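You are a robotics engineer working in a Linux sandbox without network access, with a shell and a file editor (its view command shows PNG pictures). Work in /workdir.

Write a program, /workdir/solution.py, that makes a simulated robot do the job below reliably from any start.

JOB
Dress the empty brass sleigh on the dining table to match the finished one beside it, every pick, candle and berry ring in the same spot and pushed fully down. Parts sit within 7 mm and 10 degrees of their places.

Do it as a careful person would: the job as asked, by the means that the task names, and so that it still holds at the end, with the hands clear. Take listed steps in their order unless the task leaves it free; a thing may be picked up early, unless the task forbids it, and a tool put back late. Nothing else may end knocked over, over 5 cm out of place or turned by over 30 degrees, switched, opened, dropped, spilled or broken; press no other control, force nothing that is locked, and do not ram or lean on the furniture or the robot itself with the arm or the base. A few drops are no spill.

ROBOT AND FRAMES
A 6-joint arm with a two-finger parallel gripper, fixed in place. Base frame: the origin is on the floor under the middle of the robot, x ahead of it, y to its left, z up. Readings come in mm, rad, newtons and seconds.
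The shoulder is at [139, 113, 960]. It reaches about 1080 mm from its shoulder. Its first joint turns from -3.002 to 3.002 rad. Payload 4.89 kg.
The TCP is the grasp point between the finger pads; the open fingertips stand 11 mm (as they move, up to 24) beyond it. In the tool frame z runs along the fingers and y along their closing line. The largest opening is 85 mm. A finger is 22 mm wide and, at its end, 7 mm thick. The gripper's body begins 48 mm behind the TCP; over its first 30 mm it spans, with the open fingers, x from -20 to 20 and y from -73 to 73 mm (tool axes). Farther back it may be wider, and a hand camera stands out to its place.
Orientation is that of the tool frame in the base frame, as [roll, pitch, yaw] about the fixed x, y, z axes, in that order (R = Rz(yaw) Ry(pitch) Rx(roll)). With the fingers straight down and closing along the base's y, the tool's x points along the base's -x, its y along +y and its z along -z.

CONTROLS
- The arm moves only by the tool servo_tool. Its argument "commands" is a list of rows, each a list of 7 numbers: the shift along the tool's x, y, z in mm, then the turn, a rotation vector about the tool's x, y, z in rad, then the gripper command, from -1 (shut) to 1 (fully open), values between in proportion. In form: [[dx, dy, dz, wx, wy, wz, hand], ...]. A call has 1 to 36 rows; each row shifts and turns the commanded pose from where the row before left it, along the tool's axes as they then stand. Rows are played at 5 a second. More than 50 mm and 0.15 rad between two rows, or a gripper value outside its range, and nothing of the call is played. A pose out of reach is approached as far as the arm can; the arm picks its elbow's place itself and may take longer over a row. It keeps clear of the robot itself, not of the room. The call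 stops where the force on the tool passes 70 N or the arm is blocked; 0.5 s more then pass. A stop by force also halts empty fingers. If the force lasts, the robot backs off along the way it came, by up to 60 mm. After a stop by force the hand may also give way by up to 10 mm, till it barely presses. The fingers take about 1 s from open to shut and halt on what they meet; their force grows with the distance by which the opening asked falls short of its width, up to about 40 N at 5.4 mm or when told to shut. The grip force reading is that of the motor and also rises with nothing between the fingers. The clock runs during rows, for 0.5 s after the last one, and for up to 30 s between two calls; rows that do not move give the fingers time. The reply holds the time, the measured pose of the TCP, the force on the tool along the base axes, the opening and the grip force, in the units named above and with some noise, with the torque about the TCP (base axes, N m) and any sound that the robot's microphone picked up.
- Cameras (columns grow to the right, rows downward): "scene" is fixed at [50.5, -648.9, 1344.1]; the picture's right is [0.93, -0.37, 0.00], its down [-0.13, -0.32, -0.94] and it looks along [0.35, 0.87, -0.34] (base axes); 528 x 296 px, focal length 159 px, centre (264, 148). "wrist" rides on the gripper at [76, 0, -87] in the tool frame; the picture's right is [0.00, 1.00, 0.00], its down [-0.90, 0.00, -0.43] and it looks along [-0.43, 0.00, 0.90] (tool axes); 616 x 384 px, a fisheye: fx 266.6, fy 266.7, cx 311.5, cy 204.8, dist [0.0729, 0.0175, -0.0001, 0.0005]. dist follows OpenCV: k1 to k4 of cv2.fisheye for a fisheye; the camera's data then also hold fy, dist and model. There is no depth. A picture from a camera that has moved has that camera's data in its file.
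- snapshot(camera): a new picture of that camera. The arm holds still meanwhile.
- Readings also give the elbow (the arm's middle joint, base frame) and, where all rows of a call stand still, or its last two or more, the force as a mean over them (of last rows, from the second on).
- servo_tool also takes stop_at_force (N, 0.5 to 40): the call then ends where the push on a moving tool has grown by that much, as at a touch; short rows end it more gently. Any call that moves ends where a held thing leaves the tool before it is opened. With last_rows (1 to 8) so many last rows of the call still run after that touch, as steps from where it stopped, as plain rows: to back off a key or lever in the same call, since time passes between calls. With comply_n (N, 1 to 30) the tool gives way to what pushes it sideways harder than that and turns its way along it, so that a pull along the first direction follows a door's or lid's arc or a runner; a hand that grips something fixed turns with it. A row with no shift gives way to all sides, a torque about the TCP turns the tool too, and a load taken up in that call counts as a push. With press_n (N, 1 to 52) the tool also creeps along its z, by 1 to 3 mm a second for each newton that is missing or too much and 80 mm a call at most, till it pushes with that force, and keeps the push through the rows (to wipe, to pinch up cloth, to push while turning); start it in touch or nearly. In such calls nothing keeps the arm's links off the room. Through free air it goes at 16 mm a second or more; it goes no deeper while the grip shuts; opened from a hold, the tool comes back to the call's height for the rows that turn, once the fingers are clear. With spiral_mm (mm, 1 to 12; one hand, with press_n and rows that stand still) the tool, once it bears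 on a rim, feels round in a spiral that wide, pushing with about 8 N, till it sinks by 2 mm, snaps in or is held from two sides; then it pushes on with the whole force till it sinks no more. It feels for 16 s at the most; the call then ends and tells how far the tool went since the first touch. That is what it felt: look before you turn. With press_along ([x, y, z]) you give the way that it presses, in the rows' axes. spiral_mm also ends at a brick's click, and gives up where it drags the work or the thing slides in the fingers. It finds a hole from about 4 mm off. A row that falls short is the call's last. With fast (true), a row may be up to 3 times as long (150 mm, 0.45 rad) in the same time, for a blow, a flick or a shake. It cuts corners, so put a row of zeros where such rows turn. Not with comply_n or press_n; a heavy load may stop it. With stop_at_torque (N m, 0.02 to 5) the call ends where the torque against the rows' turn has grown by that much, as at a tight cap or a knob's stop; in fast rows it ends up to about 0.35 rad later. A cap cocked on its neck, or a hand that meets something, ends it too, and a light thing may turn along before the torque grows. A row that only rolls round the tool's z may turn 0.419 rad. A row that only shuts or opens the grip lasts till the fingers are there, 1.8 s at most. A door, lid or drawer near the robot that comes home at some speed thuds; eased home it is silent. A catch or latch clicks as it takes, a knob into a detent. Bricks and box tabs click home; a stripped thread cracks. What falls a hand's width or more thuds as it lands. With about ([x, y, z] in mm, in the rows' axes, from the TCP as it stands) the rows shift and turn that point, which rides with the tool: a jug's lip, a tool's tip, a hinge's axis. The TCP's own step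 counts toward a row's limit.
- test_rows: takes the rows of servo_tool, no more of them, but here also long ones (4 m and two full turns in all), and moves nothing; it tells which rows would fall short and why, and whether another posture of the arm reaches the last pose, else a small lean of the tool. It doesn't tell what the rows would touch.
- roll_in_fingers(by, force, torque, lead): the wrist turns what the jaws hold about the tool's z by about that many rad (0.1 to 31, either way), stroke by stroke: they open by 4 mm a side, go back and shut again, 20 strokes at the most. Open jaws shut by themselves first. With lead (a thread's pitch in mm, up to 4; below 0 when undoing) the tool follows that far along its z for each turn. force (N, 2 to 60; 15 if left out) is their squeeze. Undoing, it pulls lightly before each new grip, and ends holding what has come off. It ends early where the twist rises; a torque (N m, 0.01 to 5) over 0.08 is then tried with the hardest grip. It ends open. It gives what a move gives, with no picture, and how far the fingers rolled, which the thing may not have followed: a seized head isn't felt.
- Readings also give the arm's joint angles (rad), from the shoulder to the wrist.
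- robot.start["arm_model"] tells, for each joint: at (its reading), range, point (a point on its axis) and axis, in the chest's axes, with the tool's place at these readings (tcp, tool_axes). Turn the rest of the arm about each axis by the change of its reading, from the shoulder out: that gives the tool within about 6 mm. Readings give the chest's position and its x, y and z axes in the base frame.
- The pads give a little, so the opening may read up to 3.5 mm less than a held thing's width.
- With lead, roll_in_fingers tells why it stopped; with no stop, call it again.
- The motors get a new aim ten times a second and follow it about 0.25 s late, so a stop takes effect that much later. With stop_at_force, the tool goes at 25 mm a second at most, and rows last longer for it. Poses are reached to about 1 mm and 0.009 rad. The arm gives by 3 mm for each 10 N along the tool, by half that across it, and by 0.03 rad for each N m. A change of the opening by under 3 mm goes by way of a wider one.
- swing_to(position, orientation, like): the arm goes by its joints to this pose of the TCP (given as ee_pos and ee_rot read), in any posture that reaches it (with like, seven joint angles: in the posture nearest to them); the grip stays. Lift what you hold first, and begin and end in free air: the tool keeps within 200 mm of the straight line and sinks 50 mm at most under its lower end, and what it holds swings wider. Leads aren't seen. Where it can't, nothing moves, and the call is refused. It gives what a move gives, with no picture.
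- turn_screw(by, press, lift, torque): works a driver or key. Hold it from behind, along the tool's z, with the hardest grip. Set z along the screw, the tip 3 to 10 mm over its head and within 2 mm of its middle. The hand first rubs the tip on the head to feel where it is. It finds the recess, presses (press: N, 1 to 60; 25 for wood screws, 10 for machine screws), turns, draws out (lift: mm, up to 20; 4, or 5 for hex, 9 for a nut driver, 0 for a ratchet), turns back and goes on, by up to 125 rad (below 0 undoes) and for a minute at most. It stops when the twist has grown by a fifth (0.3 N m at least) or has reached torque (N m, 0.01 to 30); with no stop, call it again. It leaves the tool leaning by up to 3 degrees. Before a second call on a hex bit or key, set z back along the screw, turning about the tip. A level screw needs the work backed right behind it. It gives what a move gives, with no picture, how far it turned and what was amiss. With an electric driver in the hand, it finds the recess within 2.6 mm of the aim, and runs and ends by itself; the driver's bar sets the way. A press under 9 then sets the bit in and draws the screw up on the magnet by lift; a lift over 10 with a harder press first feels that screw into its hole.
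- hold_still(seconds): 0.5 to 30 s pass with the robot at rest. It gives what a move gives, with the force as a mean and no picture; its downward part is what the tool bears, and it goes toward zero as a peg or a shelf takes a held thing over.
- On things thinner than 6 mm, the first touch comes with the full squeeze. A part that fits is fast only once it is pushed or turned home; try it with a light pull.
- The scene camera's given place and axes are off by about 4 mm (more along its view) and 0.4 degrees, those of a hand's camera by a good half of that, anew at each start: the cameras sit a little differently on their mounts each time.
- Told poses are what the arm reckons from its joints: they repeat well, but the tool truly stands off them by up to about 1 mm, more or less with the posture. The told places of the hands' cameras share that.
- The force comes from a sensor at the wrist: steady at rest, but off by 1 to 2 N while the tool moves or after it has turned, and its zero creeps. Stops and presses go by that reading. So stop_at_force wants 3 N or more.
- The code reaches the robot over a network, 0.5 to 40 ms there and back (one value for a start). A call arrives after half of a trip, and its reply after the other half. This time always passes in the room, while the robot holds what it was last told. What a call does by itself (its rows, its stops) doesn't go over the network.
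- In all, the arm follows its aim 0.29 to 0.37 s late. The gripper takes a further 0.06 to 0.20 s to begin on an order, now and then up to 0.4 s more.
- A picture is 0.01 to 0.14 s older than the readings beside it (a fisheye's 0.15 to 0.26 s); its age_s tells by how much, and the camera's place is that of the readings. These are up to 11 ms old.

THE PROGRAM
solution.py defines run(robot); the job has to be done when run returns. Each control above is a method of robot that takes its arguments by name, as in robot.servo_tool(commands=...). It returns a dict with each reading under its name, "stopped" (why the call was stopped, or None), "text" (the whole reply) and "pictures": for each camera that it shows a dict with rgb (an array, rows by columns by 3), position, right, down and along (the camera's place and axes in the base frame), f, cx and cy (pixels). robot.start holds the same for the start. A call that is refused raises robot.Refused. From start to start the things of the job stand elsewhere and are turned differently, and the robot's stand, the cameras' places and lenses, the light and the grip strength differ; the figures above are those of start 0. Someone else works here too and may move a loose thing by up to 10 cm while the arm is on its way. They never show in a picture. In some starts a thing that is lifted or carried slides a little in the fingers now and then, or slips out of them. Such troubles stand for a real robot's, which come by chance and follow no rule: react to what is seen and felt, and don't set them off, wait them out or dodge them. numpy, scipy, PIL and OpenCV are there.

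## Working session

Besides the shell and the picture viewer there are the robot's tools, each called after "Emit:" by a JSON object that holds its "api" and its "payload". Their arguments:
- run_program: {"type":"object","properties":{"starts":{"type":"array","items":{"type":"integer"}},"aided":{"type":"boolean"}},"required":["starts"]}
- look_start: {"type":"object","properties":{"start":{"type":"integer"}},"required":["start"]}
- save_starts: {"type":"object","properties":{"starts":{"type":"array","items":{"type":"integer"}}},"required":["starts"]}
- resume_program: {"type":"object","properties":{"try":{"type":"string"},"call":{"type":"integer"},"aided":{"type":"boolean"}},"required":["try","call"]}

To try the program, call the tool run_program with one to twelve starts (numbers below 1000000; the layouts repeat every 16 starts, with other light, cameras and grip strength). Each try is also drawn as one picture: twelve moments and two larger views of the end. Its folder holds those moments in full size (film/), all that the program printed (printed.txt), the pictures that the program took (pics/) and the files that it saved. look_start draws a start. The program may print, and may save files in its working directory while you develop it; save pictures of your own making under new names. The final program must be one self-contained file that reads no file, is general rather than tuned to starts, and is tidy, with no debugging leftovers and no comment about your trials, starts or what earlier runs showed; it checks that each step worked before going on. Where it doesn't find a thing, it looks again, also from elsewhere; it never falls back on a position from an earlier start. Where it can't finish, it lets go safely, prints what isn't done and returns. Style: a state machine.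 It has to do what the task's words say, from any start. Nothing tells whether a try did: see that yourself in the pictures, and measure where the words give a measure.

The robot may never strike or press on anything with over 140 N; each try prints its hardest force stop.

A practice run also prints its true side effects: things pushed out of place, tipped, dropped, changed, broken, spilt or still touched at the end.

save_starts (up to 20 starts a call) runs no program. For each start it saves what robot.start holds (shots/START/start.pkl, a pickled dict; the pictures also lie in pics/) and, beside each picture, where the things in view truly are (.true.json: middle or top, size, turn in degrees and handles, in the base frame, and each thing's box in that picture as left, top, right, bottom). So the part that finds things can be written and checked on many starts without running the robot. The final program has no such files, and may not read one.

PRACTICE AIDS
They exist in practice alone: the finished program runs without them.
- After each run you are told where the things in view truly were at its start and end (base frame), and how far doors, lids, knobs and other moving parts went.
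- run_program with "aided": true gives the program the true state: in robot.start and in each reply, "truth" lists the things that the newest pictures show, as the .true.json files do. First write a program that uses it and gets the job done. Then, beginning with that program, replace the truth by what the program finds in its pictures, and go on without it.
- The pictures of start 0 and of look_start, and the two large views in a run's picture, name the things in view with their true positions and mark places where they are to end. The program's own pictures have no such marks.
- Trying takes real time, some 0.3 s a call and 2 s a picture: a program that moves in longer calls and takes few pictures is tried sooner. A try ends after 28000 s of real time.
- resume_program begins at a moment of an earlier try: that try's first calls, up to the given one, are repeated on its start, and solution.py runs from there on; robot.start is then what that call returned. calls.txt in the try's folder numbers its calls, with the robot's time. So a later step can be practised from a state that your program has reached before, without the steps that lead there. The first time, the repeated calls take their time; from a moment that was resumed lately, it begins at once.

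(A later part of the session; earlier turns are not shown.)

Emit:
{"api": "run_program", "payload": {"starts": [7,8,11,13], "aided": true}}

```text
start 7: the program ran to its end; ended at 726 s after 482 calls; force stops 0; side effects: none; picture: runs/022_start7/film.png
truly, at the start (base frame, mm): brass sleigh middle [857.0, -232.0, 822.0], turned -86.0 degrees; poinsettia pick middle [752.0, 144.0, 797.0], turned -99.0 degrees; poinsettia pick middle [739.0, 65.0, 797.0], turned -99.0 degrees; berry spike middle [832.0, 165.0, 835.0], turned -99.0 degrees; berry spike middle [808.0, 17.0, 835.0], turned -99.0 degrees; snowy fir pick middle [906.0, 153.0, 842.0], turned -99.0 degrees; short taper middle [819.0, 92.0, 819.0], turned -99.0 degrees; short taper middle [893.0, 80.0, 819.0], turned -99.0 degrees; snowy fir pick middle [882.0, 5.0, 842.0], turned -99.0 degrees; candle cup middle [696.0, -109.0, 790.0], turned -88.0 degrees; candle cup middle [699.0, -176.0, 790.0], turned -88.0 degrees; cone pick middle [701.0, -243.0, 804.0], turned -88.0 degrees; ball pick middle [703.0, -310.0, 800.0], turned -88.0 degrees; ball pick middle [706.0, -377.0, 800.0], turned -88.0 degrees; reindeer pick middle [708.0, -445.0, 813.0], turned -88.0 degrees; berry ring middle [706.0, -507.0, 765.0], turned 167.0 degrees
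truly, at the end (base frame, mm): brass sleigh middle [857.0, -232.0, 822.0], turned -86.0 degrees; poinsettia pick middle [820.0, -111.0, 830.0], turned -85.0 degrees; poinsettia pick middle [831.0, -255.0, 830.0], turned -84.0 degrees; berry spike middle [883.0, -205.0, 868.0], turned -134.0 degrees; berry spike middle [886.0, -251.0, 868.0], turned -130.0 degrees; snowy fir pick middle [876.0, -109.0, 875.0], turned -118.0 degrees; short taper middle [890.0, -299.0, 881.0], turned -141.0 degrees; short taper middle [893.0, 80.0, 819.0], turned -99.0 degrees; snowy fir pick middle [894.0, -347.0, 874.0], turned 174.0 degrees; candle cup middle [786.0, -182.0, 784.0], turned 20.0 degrees; candle cup middle [890.0, -299.0, 822.0], turned -84.0 degrees; cone pick middle [826.0, -208.0, 837.0], turned -74.0 degrees; ball pick middle [823.0, -159.0, 832.0], turned -21.0 degrees; ball pick middle [835.0, -303.0, 832.0], turned -138.0 degrees; reindeer pick middle [838.0, -352.0, 845.0], turned -86.0 degrees; berry ring middle [706.0, -507.0, 765.0], turned 167.0 degrees
done [('candle cup', 10), ('taper', 10), ('berry ring', 10)] drop:e cup sear retr:e cup retr:e cup retr:e cup retr:e cup retr:e cup retr:e cup retr:e cup drop: ball sear sear retr:e cup retr:e cup retr:e cup retr:e cup misses 0 t 726.5

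start 8: the program ran to its end; ended at 1846 s after 1011 calls; force stops 0; side effects: sl deer on the floor; picture: runs/022_start8/film.png
truly, at the start (base frame, mm): brass sleigh middle [904.0, -220.0, 822.0], turned -93.0 degrees; poinsettia pick middle [809.0, 150.0, 797.0], turned -90.0 degrees; poinsettia pick middle [809.0, 70.0, 797.0], turned -90.0 degrees; berry spike middle [885.0, 185.0, 835.0], turned -90.0 degrees; berry spike middle [885.0, 35.0, 835.0], turned -90.0 degrees; snowy fir pick middle [960.0, 185.0, 842.0], turned -90.0 degrees; short taper middle [884.0, 111.0, 819.0], turned -90.0 degrees; short taper middle [959.0, 111.0, 819.0], turned -90.0 degrees; snowy fir pick middle [960.0, 35.0, 842.0], turned -90.0 degrees; candle cup middle [764.0, -33.0, 790.0], turned -91.0 degrees; candle cup middle [763.0, -100.0, 790.0], turned -91.0 degrees; cone pick middle [762.0, -167.0, 804.0], turned -91.0 degrees; ball pick middle [761.0, -234.0, 800.0], turned -91.0 degrees; ball pick middle [760.0, -301.0, 800.0], turned -91.0 degrees; reindeer pick middle [760.0, -369.0, 813.0], turned -91.0 degrees; berry ring middle [748.0, -489.0, 765.0], turned -24.0 degrees
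truly, at the end (base frame, mm): brass sleigh middle [905.0, -220.0, 822.0], turned -94.0 degrees; poinsettia pick middle [885.0, -96.0, 830.0], turned -94.0 degrees; poinsettia pick middle [876.0, -239.0, 830.0], turned -94.0 degrees; berry spike middle [933.0, -244.0, 868.0], turned -126.0 degrees; berry spike middle [933.0, -194.0, 868.0], turned 80.0 degrees; snowy fir pick middle [941.0, -100.0, 874.0], turned -77.0 degrees; short taper middle [928.0, -291.0, 881.0], turned -114.0 degrees; short taper middle [937.0, -147.0, 881.0], turned -107.0 degrees; snowy fir pick middle [923.0, -341.0, 874.0], turned -169.0 degrees; candle cup middle [938.0, -147.0, 822.0], turned -114.0 degrees; candle cup middle [929.0, -291.0, 822.0], turned -92.0 degrees; cone pick middle [879.0, -192.0, 836.0], turned -97.0 degrees; ball pick middle [882.0, -143.0, 832.0], turned -38.0 degrees; ball pick middle [829.0, -281.0, 773.0], turned 76.0 degrees; berry ring middle [938.0, -148.0, 852.0], turned 14.0 degrees; berry ring middle [927.0, -291.0, 852.0], turned -86.0 degrees
done [('reindeer', 0), ('gold ball', 1)] sear drop:spike sear retr:spike retr:spike retr:spike retr:spike retr:spike retr:spike retr:spike retr:spike retr:spike retr:spike retr:spike retr:spike drop:ndeer sear sear sear sear prob drop: ball sear sear sear sear sear retr:spike lay_ sear retr:spike prob stra retr:ndeer lay_ sear retr:ndeer retr:ndeer retr:ndeer sear sear misses 2 t 1845.6

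start 11: the program ran to its end; ended at 2126 s after 1210 calls; force stops 0; side effects: sl flower on the floor; picture: runs/022_start11/film.png
truly, at the start (base frame, mm): brass sleigh middle [838.0, -238.0, 822.0], turned -95.0 degrees; poinsettia pick middle [705.0, 101.0, 797.0], turned -86.0 degrees; poinsettia pick middle [711.0, 21.0, 797.0], turned -86.0 degrees; berry spike middle [779.0, 141.0, 835.0], turned -86.0 degrees; berry spike middle [788.0, -9.0, 835.0], turned -86.0 degrees; snowy fir pick middle [853.0, 146.0, 842.0], turned -86.0 degrees; short taper middle [783.0, 67.0, 819.0], turned -86.0 degrees; short taper middle [858.0, 72.0, 819.0], turned -86.0 degrees; snowy fir pick middle [864.0, -4.0, 842.0], turned -86.0 degrees; candle cup middle [704.0, -93.0, 790.0], turned -87.0 degrees; candle cup middle [707.0, -160.0, 790.0], turned -87.0 degrees; cone pick middle [710.0, -227.0, 804.0], turned -87.0 degrees; ball pick middle [713.0, -293.0, 800.0], turned -87.0 degrees; ball pick middle [716.0, -360.0, 800.0], turned -87.0 degrees; reindeer pick middle [720.0, -429.0, 813.0], turned -87.0 degrees; berry ring middle [848.0, -462.0, 765.0], turned 84.0 degrees
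truly, at the end (base frame, mm): brass sleigh middle [838.0, -238.0, 822.0], turned -95.0 degrees; poinsettia pick middle [850.0, -238.0, 854.0], turned -27.0 degrees; berry spike middle [869.0, -212.0, 868.0], turned -131.0 degrees; berry spike middle [866.0, -262.0, 868.0], turned -116.0 degrees; snowy fir pick middle [878.0, -119.0, 875.0], turned -76.0 degrees; short taper middle [861.0, -309.0, 881.0], turned 16.0 degrees; short taper middle [873.0, -165.0, 881.0], turned -104.0 degrees; snowy fir pick middle [856.0, -359.0, 875.0], turned 179.0 degrees; candle cup middle [872.0, -165.0, 822.0], turned -103.0 degrees; candle cup middle [860.0, -309.0, 822.0], turned -96.0 degrees; cone pick middle [813.0, -209.0, 836.0], turned -91.0 degrees; ball pick middle [817.0, -161.0, 832.0], turned -31.0 degrees; ball pick middle [815.0, -312.0, 847.0], turned -134.0 degrees; reindeer pick middle [814.0, -280.0, 835.0], turned 166.0 degrees; berry ring middle [872.0, -166.0, 852.0], turned -155.0 degrees; berry ring middle [862.0, -308.0, 852.0], turned 84.0 degrees
done [('reindeer', 0), ('gold ball', 1), ('poinsettia', 2), ('poinsettia', 5)] drop:taper sear retr:taper lay_ sear retr:taper retr: ring lay_ sear drop:ndeer sear retr:ndeer sear retr:ndeer sear retr:ndeer sear sear retr:ndeer sear stra stra stra prob stra prob stra stra sear retr: ball retr: ball retr: ball retr: ball retr: ball retr: ball retr: ball drop:ettia sear stra sear retr:ettia retr:ettia retr:ettia retr:ettia retr:ettia retr:ettia retr:ettia retr:ettia retr:ettia retr:ettia retr:ettia retr:ettia retr:ettia retr:ettia sear retr:ndeer sear retr:ndeer sear retr:ndeer sear retr:ndeer sear retr: ball retr: ball retr: ball retr: ball retr:ettia retr:ettia retr:ettia retr:ettia retr:ettia retr:ettia retr:ettia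 retr:ettia misses 3 t 2125.5

start 13: the program ran to its end; ended at 2799 s after 1522 calls; force stops 0; side effects: sl fir on the floor; picture: runs/022_start13/film.png
truly, at the start (base frame, mm): brass sleigh middle [830.0, -240.0, 822.0], turned 95.0 degrees; poinsettia pick middle [668.0, 147.0, 797.0], turned -85.0 degrees; poinsettia pick middle [675.0, 68.0, 797.0], turned -85.0 degrees; berry spike middle [741.0, 188.0, 835.0], turned -85.0 degrees; berry spike middle [753.0, 39.0, 835.0], turned -85.0 degrees; snowy fir pick middle [816.0, 194.0, 842.0], turned -85.0 degrees; short taper middle [746.0, 114.0, 819.0], turned -85.0 degrees; short taper middle [821.0, 120.0, 819.0], turned -85.0 degrees; snowy fir pick middle [829.0, 45.0, 842.0], turned -85.0 degrees; candle cup middle [673.0, -42.0, 790.0], turned -85.0 degrees; candle cup middle [679.0, -108.0, 790.0], turned -85.0 degrees; cone pick middle [684.0, -175.0, 804.0], turned -85.0 degrees; ball pick middle [690.0, -242.0, 800.0], turned -85.0 degrees; ball pick middle [695.0, -309.0, 800.0], turned -85.0 degrees; reindeer pick middle [701.0, -377.0, 813.0], turned -85.0 degrees; berry ring middle [670.0, -445.0, 765.0], turned -90.0 degrees
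truly, at the end (base frame, mm): brass sleigh middle [829.0, -240.0, 822.0], turned 95.0 degrees; poinsettia pick middle [683.0, -442.0, 774.0], turned -78.0 degrees; poinsettia pick middle [855.0, -216.0, 830.0], turned 95.0 degrees; berry spike middle [803.0, -269.0, 868.0], turned -115.0 degrees; berry spike middle [801.0, -223.0, 868.0], turned -104.0 degrees; snowy fir pick middle [793.0, -126.0, 875.0], turned -61.0 degrees; short taper middle [797.0, -171.0, 881.0], turned -87.0 degrees; short taper middle [807.0, -317.0, 881.0], turned -95.0 degrees; snowy fir pick middle [623.0, -423.0, 20.0], turned -92.0 degrees; candle cup middle [807.0, -317.0, 822.0], turned -108.0 degrees; candle cup middle [795.0, -173.0, 823.0], turned -69.0 degrees; cone pick middle [859.0, -264.0, 836.0], turned -93.0 degrees; ball pick middle [894.0, -376.0, 846.0], turned -38.0 degrees; ball pick middle [850.0, -169.0, 832.0], turned -112.0 degrees; reindeer pick middle [846.0, -120.0, 845.0], turned 96.0 degrees; berry ring middle [796.0, -171.0, 852.0], turned 5.0 degrees
done [('reindeer', 0), ('cone', 3), ('blue ball', 4), ('poinsettia', 5), ('fir', 11)] drop: ball sear retr: ball retr: ball retr: ball retr: ball retr: ball retr: ball retr: ball prob stra drop: ring sear retr: ring lay_ sear drop:fir sear retr:fir lay_ sear sear sear sear sear retr:ndeer sear retr:ndeer sear retr:ndeer sear retr:ndeer sear retr:ndeer sear retr:ndeer sear retr:ndeer sear sear sear sear retr: ball sear retr: ball lay_ sear retr: ball retr: ball sear sear sear sear sear misses 2 t 2799.2
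```

```bash
cd /workdir; for r in 022_start13 022_start7 022_start8 021_start1 021_start4; do echo == $r; grep "^sight_part shows" runs/$r/log.txt | head -16 | awk '{printf "%s%s:%s ", $3,($4+0==$4?"":$4),($4+0==$4?$4:$5)}'; echo; grep "^sight_part verify" runs/$r/log.txt | awk '{printf "%s%s:%s/%s ", $3,($4+0==$4?"":$4),($4+0==$4?$4:$5),$NF}'; echo; done; grep "^INJECT\|^TRUE\|^Trouble" runs/022_start13/log.txt | awk '!seen[$0]++' | cut -c1-170 | head -20
```

```text
== 022_start13
reindeer:0.1 cone:0.15 goldball:0.25 poinsettia:0.21 poinsettia:0.14 candlecup:0.39 candlecup:0.42 taper:0.74 taper:0.74 berryring:0.27 berryring:0.36 berryspike:0.38 berryspike:0.51 fir:0.59 goldball:0.26 poinsettia:0.21 
reindeer:0.74/3.04 cone:0.57/2.69 goldball:0.79/0.71 poinsettia:0.54/1.12 poinsettia:0.49/9.39 candlecup:0.77/0.5 candlecup:0.68/1.12 taper:0.85/1.58 taper:0.84/1.12 berryring:0.5/1.12 berryring:0.53/2.5 berryspike:0.53/5.22 berryspike:0.59/7.16 fir:0.63/3.04 
== 022_start7
candlecup:0.28 taper:0.73 berryring:0.2 berryspike:0.6 berryspike:0.61 fir:0.37 fir:0.6 reindeer:0.46 cone:0.64 blueball:0.86 goldball:0.53 poinsettia:0.5 poinsettia:0.58 candlecup:0.27 taper:0.73 berryring:0.2 
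candlecup:0.79/1.12 taper:0.85/0.5 berryring:0.51/1.12 berryspike:0.7/5.02 berryspike:0.64/3.16 fir:0.64/9.01 fir:0.65/3.35 reindeer:0.76/2.06 cone:0.74/2.24 blueball:0.94/1.58 goldball:0.63/0.71 poinsettia:0.63/1.58 poinsettia:0.51/1.0 
== 022_start8
candlecup:0.31 candlecup:0.14 taper:0.72 taper:0.72 berryring:0.16 berryring:0.22 berryspike:0.41 fir:0.39 fir:0.59 cone:0.71 blueball:0.83 poinsettia:0.4 poinsettia:0.47 candlecup:0.32 candlecup:0.15 taper:0.72 
candlecup:0.8/2.0 candlecup:0.77/1.12 taper:0.84/0.71 taper:0.84/1.12 berryring:0.5/2.0 berryring:0.51/1.5 berryspike:0.59/2.69 fir:0.55/5.0 fir:0.66/2.06 cone:0.63/2.06 blueball:0.93/2.5 poinsettia:0.62/1.12 poinsettia:0.48/0.0 berryspike:0.58/5.15 
== 021_start1
candlecup:0.21 candlecup:0.17 taper:0.7 taper:0.77 berryring:0.22 berryring:0.21 berryspike:0.44 berryspike:0.43 fir:0.21 reindeer:0.53 cone:0.73 blueball:0.87 goldball:0.59 poinsettia:0.49 poinsettia:0.51 candlecup:0.22 
candlecup:0.82/1.12 candlecup:0.72/1.0 taper:0.83/0.0 taper:0.86/0.0 berryring:0.53/0.5 berryring:0.53/0.0 berryspike:0.65/2.06 berryspike:0.6/1.0 fir:0.59/6.04 reindeer:0.77/2.55 cone:0.74/1.5 blueball:0.93/1.8 goldball:0.62/1.12 poinsettia:0.62/0.71 poinsettia:0.47/0.0 
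== 021_start4
candlecup:0.24 candlecup:0.12 taper:0.7 taper:0.77 berryring:0.22 berryring:0.21 berryspike:0.45 berryspike:0.47 fir:0.39 fir:0.63 reindeer:0.49 cone:0.74 blueball:0.86 goldball:0.57 poinsettia:0.47 candlecup:0.25 
candlecup:0.8/1.58 candlecup:0.84/0.71 taper:0.85/1.41 taper:0.86/1.12 berryring:0.52/1.41 berryring:0.52/1.41 berryspike:0.61/5.0 berryspike:0.61/2.5 fir:0.56/6.5 fir:0.6/4.24 reindeer:0.77/2.06 cone:0.75/1.5 blueball:0.93/2.55 goldball:0.63/2.24 poinsettia:0.62/1.12 
INJECT blue ball [840.6, -300.4, 913.3] 7 10
TRUE [('ball pick', [897.0, -374.0, 844.0], 106)] fit [896.29, -372.66, 844.74] 103.41
Trouble: there is no room to take the blue ball.
INJECT berry ring [755.4, -248.1, 992.8] 15 20
TRUE [('berry ring', [754.0, -239.0, 765.0], 180)] fit [754.03, -237.39, 765.0] 0.0
INJECT fir [822.2, 19.6, 988.1] 3 10
TRUE [('snowy fir pick', [861.0, -16.0, 780.0], 90)] fit [860.43, -13.01, 782.24] 77.35
TRUE [] fit [807.8, 83.74, 809.48] 67.75
TRUE [] fit [677.56, -146.22, 793.37] 109.5
TRUE [] fit [676.1, -143.3, 796.42] 100.58
TRUE [] fit [674.99, -255.79, 803.61] 95.86
TRUE [] fit [677.16, -210.11, 789.6] 120.71
TRUE [] fit [676.51, -143.65, 796.88] 101.93
TRUE [] fit [674.37, -143.83, 790.5] 101.11
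TRUE [('ball pick', [894.0, -376.0, 848.0], 119)] fit [865.56, -370.0, 855.75] 111.38
TRUE [('ball pick', [893.0, -377.0, 848.0], 121)] fit [867.25, -370.04, 851.07] 107.1
TRUE [('ball pick', [894.0, -376.0, 846.0], 114)] fit [892.74, -374.67, 846.84] 108.88
```

```bash
cd /workdir && cat mk.sh && wc -l src/* && cat src/a_head.py src/b_geo.py
```

```text
#!/bin/bash
cat src/*.py "$@" > solution.py; python3 -c "import ast;ast.parse(open('solution.py').read())"
  115 src/a_head.py
  195 src/b_geo.py
   62 src/c_hand.py
   79 src/d_foam.py
  104 src/e_plan.py
  167 src/f_parts.py
  126 src/g_fallen.py
   79 src/h_grasp.py
  585 src/j_job.py
 1512 total
"""Dress the empty brass sleigh so that it matches the finished one beside it.

Lengths are in mm and in the base frame, angles in degrees, forces in newtons.
"""
from collections import Counter
from contextlib import suppress
from copy import copy
from dataclasses import dataclass, field
from itertools import product

import cv2
import numpy as np
from scipy.ndimage import binary_fill_holes, gaussian_filter, label
from scipy.optimize import least_squares, linear_sum_assignment, minimize
from scipy.spatial.transform import Rotation

UP = np.array([0.0, 0.0, 1.0])
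SHOULDER = np.array([60.0, 0.0, 960.0])  # where the axes of the first two joints cross

# Heights of the table, the racks and the sleigh's foam.
TABLE = 760.0
RACK_FLOOR = 765.3
RACK_TOP = 788.0
FOAM = 823.0
HOLE_MOUTH = 821.7
HOLE_FLOOR = 798.0

# The holes in the sleigh's own frame: x across it, y toward its tall back.
HOLES = np.array(list(product((-28.0, 28.0), np.arange(-120.0, 121.0, 48.0))))
EYELET_RADIUS = 5.5
STEM_RADIUS = 2.8


@dataclass(frozen=True)
class Kind:
    """A sort of part. Heights count from its foot, the lower end of its axis."""
    name: str
    count: int
    colour: str
    outline: tuple  # pairs of height and radius
    grip: float  # height at which the TCP holds it
    width: float  # opening that holds it there
    mouth: float = HOLE_MOUTH  # where its foot meets what takes it
    seat: float = HOLE_FLOOR  # where its foot is when it is fully down
    facing: bool = False  # whether its turn shows
    coloured: tuple = None  # outline of what has its colour, if that is not all of its head

    @property
    def hover(self):
        """A height for the TCP at which the fingers are clear of it."""
        return max(self.grip + 45, self.outline[-1][0] + 35)

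    @property
    def hold(self):
        """The height at which the pads bear on it."""
        return min(self.grip - 10, self.outline[-1][0] - 5)

    @property
    def waist(self):
        """The middle of its widest stretch."""
        widest = max(r for _, r in self.outline)
        return np.mean([h for h, r in self.outline if r == widest])

    def slices(self, step=4.0, seen=False):
        """Heights and radii of the whole part, or of what shows in its colour."""
        heights, radii = zip(*(seen and self.coloured or self.outline))
        levels = np.union1d(heights, np.arange(heights[0], heights[-1], step))
        radii = np.interp(levels, heights, radii)
        keep = radii > (3 if seen and self.colour != "gold" else 0)
        return levels[keep], radii[keep]


BALL = ((0, 3), (31, 3), (33, 6), (35, 10), (41, 15.6), (50, 18), (59, 15.6), (65, 10), (68, 3.5))
CUP = Kind("candle cup", 2, "gold", ((0, 3), (24, 3), (25, 13.5), (49, 13.5)), 54, 27,
           coloured=((29, 13), (50, 13)))
TAPER = Kind("taper", 2, "blue", ((0, 9), (98, 9), (108, 3.1)), 85, 18, mouth=847, seat=827)
TAPER_END = Kind("taper's end", 0, "blue", ((3, 8.7), (24, 8.7)), 0, 0)
RING = Kind("berry ring", 2, "wreath", ((0, 18), (10, 18)), 26, 36, mouth=935, seat=847)
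SPIKE = Kind("berry spike", 2, "gold", ((0, 3), (55, 3), (56, 8.5), (140, 8.5)), 135, 18)
FIR = Kind("fir", 2, "grey", ((0, 3), (47, 3), (58, 18), (75, 20), (110, 20), (135, 14), (153, 8)), 116, 39,
           coloured=((48, 6), (60, 16), (75, 19), (105, 17), (130, 11), (135, 6), (153, 4)))
REINDEER = Kind("reindeer", 1, "gold", ((0, 3), (24, 3), (25, 15), (60, 18), (95, 17)), 72, 35, facing=True,
                coloured=((0, 3), (24, 3), (25, 14.5), (34, 14.5)))
REINDEER_BODY = Kind("reindeer's body", 0, "silver", ((0, 3), (24, 3), (25, 14), (64, 14)), 0, 0)
CONE = Kind("cone", 1, "brown", ((0, 3), (29, 3), (40, 14), (52, 17), (65, 14), (77, 6)), 62, 35)
BLUE_BALL = Kind("blue ball", 1, "blue", BALL, 57, 36)
GOLD_BALL = Kind("gold ball", 1, "gold", BALL, 57, 36)
POINSETTIA = Kind("poinsettia", 2, "petal", ((0, 3), (48, 3), (52, 22.5), (64, 22.5)), 68, 45, facing=True,
                  coloured=((55, 18), (61, 18), (64, 8)))

# Within a row, what needs room for the fingers goes in before its neighbours.
ORDER = (CUP, TAPER, RING, SPIKE, FIR, REINDEER, CONE, BLUE_BALL, GOLD_BALL, POINSETTIA)

# The slots of the two racks in their own frames: x away from the robot, y to its left.
RAIL = np.array([(0, y) for y in np.linspace(167, -167, 6)])
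BLOCK = np.array([(-75, 40), (-75, -40), (0, 75), (0, 0), (0, -75), (75, 75), (75, 0), (75, -75)], float)
RACK_HALVES = ((96, 96), (26, 188))  # half the length and width of the block and of the rail


@dataclass(eq=False)
class Part:
    kind: Kind
    foot: np.ndarray
    hidden: float = TABLE  # the height below which it does not show
    yaw: float = 0.0
    axis: np.ndarray = field(default_factory=UP.copy)
    rack: int = None  # set while it stands in a rack
    hole: int = None  # set once it is in the sleigh
    fallen: bool = False

    @property
    def head(self):
        return self.foot + self.kind.waist * self.axis


# ---------------------------------------------------------------- geometry

def turn(yaw):
    """Rotation about the vertical."""
    return Rotation.from_euler("z", yaw, degrees=True).as_matrix()


def attitude(yaw, tilt):
    """Tool rotation with level pads whose fingers lean by tilt toward yaw."""
    lean = Rotation.from_euler("y", -tilt, degrees=True).as_matrix()
    return turn(yaw) @ lean @ np.diag([-1.0, 1.0, -1.0])


def bearing(vector):
    return np.degrees(np.arctan2(vector[1], vector[0]))


def at(point, z):
    return np.array([point[0], point[1], z], float)


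def apart(a, b):
    """Level distance."""
    return np.linalg.norm(np.asarray(a)[..., :2] - np.asarray(b)[..., :2], axis=-1)


def posture(position, rotation):
    """For a tool pose: the wrist's middle, the forearm's end, and the angle of the last joint."""
    wrist = position - 242 * rotation[:, 2]
    out = wrist - SHOULDER
    swing = np.radians(bearing(out)) - np.arcsin(min(1, 134 / np.hypot(*out[:2])))
    side = np.array([-np.sin(swing), np.cos(swing), 0])
    link = np.cross(rotation[:, 2], side)
    return wrist, wrist - 100 * link / np.linalg.norm(link) - 134 * side, bearing(link @ rotation * (-1, 1, 0))


def in_reach(position, rotation, spare=12.0):
    _, forearm, roll = posture(position, rotation)
    return np.linalg.norm(forearm - SHOULDER) < 817 - spare and abs(roll) < 172 - spare / 2


def path(start, end, pace, turn_pace):
    """Poses from one to another, so many mm and rad apart, that keep the last joint within its range."""
    old, new = start[1][:, 2], end[1][:, 2]
    normal = np.cross(old, new)
    lean = normal * np.arctan2(np.linalg.norm(normal), old @ new) / (np.linalg.norm(normal) + 1e-12)
    roll = bearing(end[1][:, 0] @ Rotation.from_rotvec(lean).as_matrix() @ start[1])
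    roll += 360 * round((posture(*end)[2] - posture(*start)[2] - roll) / 360)
    way, swing = end[0] - start[0], np.hypot(np.linalg.norm(lean), np.radians(roll))
    return [(start[0] + share * way, Rotation.from_rotvec(share * lean).as_matrix() @ start[1] @ turn(share * roll))
            for share in np.linspace(0, 1, 2 + int(max(np.linalg.norm(way) / pace, swing / turn_pace)))]


def ramp(value, low, high):
    return np.clip((value - low) / (high - low), 0, 1)


def disc(size):
    return cv2.getStructuringElement(cv2.MORPH_ELLIPSE, (size, size))


def true_edge(mask, rgb):
    """The mask, grown to where the colour is halfway between that inside and that outside it."""
    rgb = rgb.astype(np.float32)
    inside, outside = mask > 0.9, cv2.dilate(mask, np.ones((7, 7))) < 0.1
    fore, back = (cv2.blur(rgb * zone[..., None], (9, 9)) / (cv2.blur(np.float32(zone), (9, 9))[..., None] + 1e-6)
                  for zone in (inside, outside))
    share = ((rgb - back) * (fore - back)).sum(axis=-1) / (((fore - back) ** 2).sum(axis=-1) + 100)
    rim = ~inside & (cv2.dilate(np.uint8(inside), np.ones((5, 5))) > 0)
    return np.where(rim, np.clip(share, mask, 1), mask)


def colour_classes(rgb, wood):
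    """How much each pixel looks like each material, from 0 to 1."""
    logs = np.log((cv2.GaussianBlur(rgb.astype(np.float32), (0, 0), 0.6) + 8) / (wood + 8)).astype(np.float32)
    light, red, blue = logs[..., 1], logs[..., 0] - logs[..., 1], logs[..., 2] - logs[..., 1]
    neutral = ramp(blue, 0.1, 0.2) * ramp(blue, 0.6, 0.45) * ramp(red, -0.03, -0.1)
    green = ramp(red, -0.1, -0.2) * ramp(blue, 0.18, 0.1) * ramp(light, 0.1, -0.05)
    berry = ramp(red, 0.2, 0.35) * ramp(blue, -0.25, -0.1)
    return {
        "gold": ramp(blue, -0.1, -0.25),
        "petal": ramp(blue, -0.15, -0.8) * ramp(red, 0.16, 0.08),
        "blue": true_edge(ramp(blue, 0.45, 0.65), rgb),
        "brown": ramp(light, -0.7, -1.0) * ramp(red, -0.08, 0.0) * ramp(blue, -0.05, 0.05) * ramp(blue, 0.45, 0.3),
        "grey": neutral * ramp(light, 0.15, -0.1),
        "silver": neutral,
        "white": neutral * ramp(light, 0.0, 0.2),
        "wreath": np.maximum(green, berry),
    }


class View:
    """A picture of the wrist camera and the means to measure in it."""

    MOUNT = np.array([75.85, 0.0, -87.6])
    AXES = np.array([[0, 1, 0], [-0.9032, 0, -0.4293], [-0.4293, 0, 0.9032]])

    def __init__(self, picture, opening):
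        self.rgb = picture["rgb"]
        self.opening = opening
        self.axes = Rotation.from_matrix(
            [picture["right"], picture["down"], picture["along"]]).as_matrix()
        self.rotation = self.axes.T @ self.AXES
        self.tcp = picture["position"] - self.rotation @ self.MOUNT
        self.origin = np.array(picture["position"], float)
        self.focal = np.array([picture["f"], picture["fy"]])
        self.centre = np.array([picture["cx"], picture["cy"]])
        self.dist = picture["dist"]
        self.colours = None

    def calibrate(self, shift, wood):
        """Correct the camera's place, and sort the pixels by colour relative to the table's."""
        self.origin = self.tcp + self.rotation @ (self.MOUNT + shift)
        self.colours = colour_classes(self.rgb, wood)
        hand = hand_balls(self.opening)[:, :3]
        free = np.ones(self.rgb.shape[:2], np.uint8)
        for side in (-1, 1):
            finger = hand[(side * hand[:, 1] > 0) & (hand[:, 2] > -76) & (abs(hand[:, 0]) < 21)]
            knuckle = [(x, side * y, z) for x in (-19, 19) for y, z in ((7, -70), (self.opening / 2, -28))]
            for piece in (finger[finger[:, 2] > -30], np.vstack([finger[finger[:, 2] < -15], knuckle])):
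                pixels = self.project(self.tcp + piece @ self.rotation.T).round().astype(np.int32)
                cv2.fillConvexPoly(free, cv2.convexHull(pixels), 0)
        self.colours["free"] = free.astype(np.float32)
        for name in self.colours:
            self.colours[name] *= free
        return self

    def bend(self, angle):
        return angle * np.polyval([*self.dist[::-1], 1], angle ** 2)

    def project(self, points):
        local = (points - self.origin) @ self.axes.T
        radius = np.hypot(local[..., 0], local[..., 1]) + 1e-9
        bent = self.bend(np.arctan2(radius, local[..., 2]))
        return self.centre + self.focal * local[..., :2] * (bent / radius)[..., None]

    def rays(self):
        """The line of sight of every pixel."""
        level = (np.dstack(np.meshgrid(*map(np.arange, self.rgb.shape[1::-1]))) - self.centre) / self.focal
        bent, angles = np.linalg.norm(level, axis=-1) + 1e-9, np.linspace(0, 1.6, 100)
        angle = np.interp(bent, self.bend(angles), angles)
        return np.dstack([level * (np.sin(angle) / bent)[..., None], np.cos(angle)]) @ self.axes

    def sample(self, points, image=None):
        """The image at a two-dimensional array of points in space."""
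        pixels = self.project(points).astype(np.float32)
        image = self.rgb if image is None else image
        return cv2.remap(image.astype(np.float32), pixels, None, cv2.INTER_LINEAR)

    def slide(self, point, z):
        """Where the line of sight through a point passes a height."""
        sight = point - self.origin
        return self.origin + sight * (z - self.origin[2]) / sight[2]


def patch(centre, half, step, yaw=0.0):
    """A level grid of points; its rows advance along yaw, its columns to the left."""
    ahead, left = (np.arange(-round(h / step), round(h / step) + 1) * step for h in half)
    axes = turn(yaw)
    return centre + ahead[:, None, None] * axes[:, 0] + left[None, :, None] * axes[:, 1]


def peak(score):
    return np.unravel_index(np.argmax(score), score.shape)


def table_colour(views):
    points = patch(np.array([800, -250, TABLE]), (130, 550), 6)
    pixels = np.concatenate([view.sample(points).reshape(-1, 3) for view in views]) + 1
    red, blue = pixels[:, 0] / pixels[:, 1], pixels[:, 2] / pixels[:, 1]
    return np.median(pixels[(abs(red - 1.27) < 0.15) & (abs(blue - 0.67) < 0.11)], axis=0)


def camera_shift(views):
    """How far the camera sits off its told place, from the open fingers' outline."""
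    steady = np.percentile([v.rgb[..., 0] for v in views], 70, axis=0)
    view = views[0]
    applied = view.rotation.T @ (view.origin - view.tcp) - View.MOUNT
    flanks = [([-11, s * 42.5, z], [0, -s, 0], [0, 0, 1])
              for s in (-1, 1) for z in (-14, -10, -6, -2)]
    ends = [([9, s * y, 9.3], [0, 0, 1], [0, 1, 0]) for s in (-1, 1) for y in (45, 46, 47, 48)]
    edge, outward, along = np.transpose(np.array(flanks + ends, float), (1, 0, 2))
    shift = np.zeros(3)
    for reach in (9, 2):
        steps = np.arange(-reach, reach, 0.1)
        probes = (edge - shift)[:, None] + steps[:, None] * outward[:, None]
        rise = np.gradient(view.sample(view.tcp + (probes + applied) @ view.rotation.T, steady), axis=1)
        seen = probes[np.arange(len(edge)), cv2.blur(rise, (9, 1)).argmax(axis=1)]
        normals = np.cross(seen - View.MOUNT, along)
        normals /= np.linalg.norm(normals, axis=1, keepdims=True)
        shift = least_squares(lambda s: ((edge - s - seen) * normals).sum(axis=1), shift,
                              loss="cauchy", f_scale=0.3).x
    return shift
```

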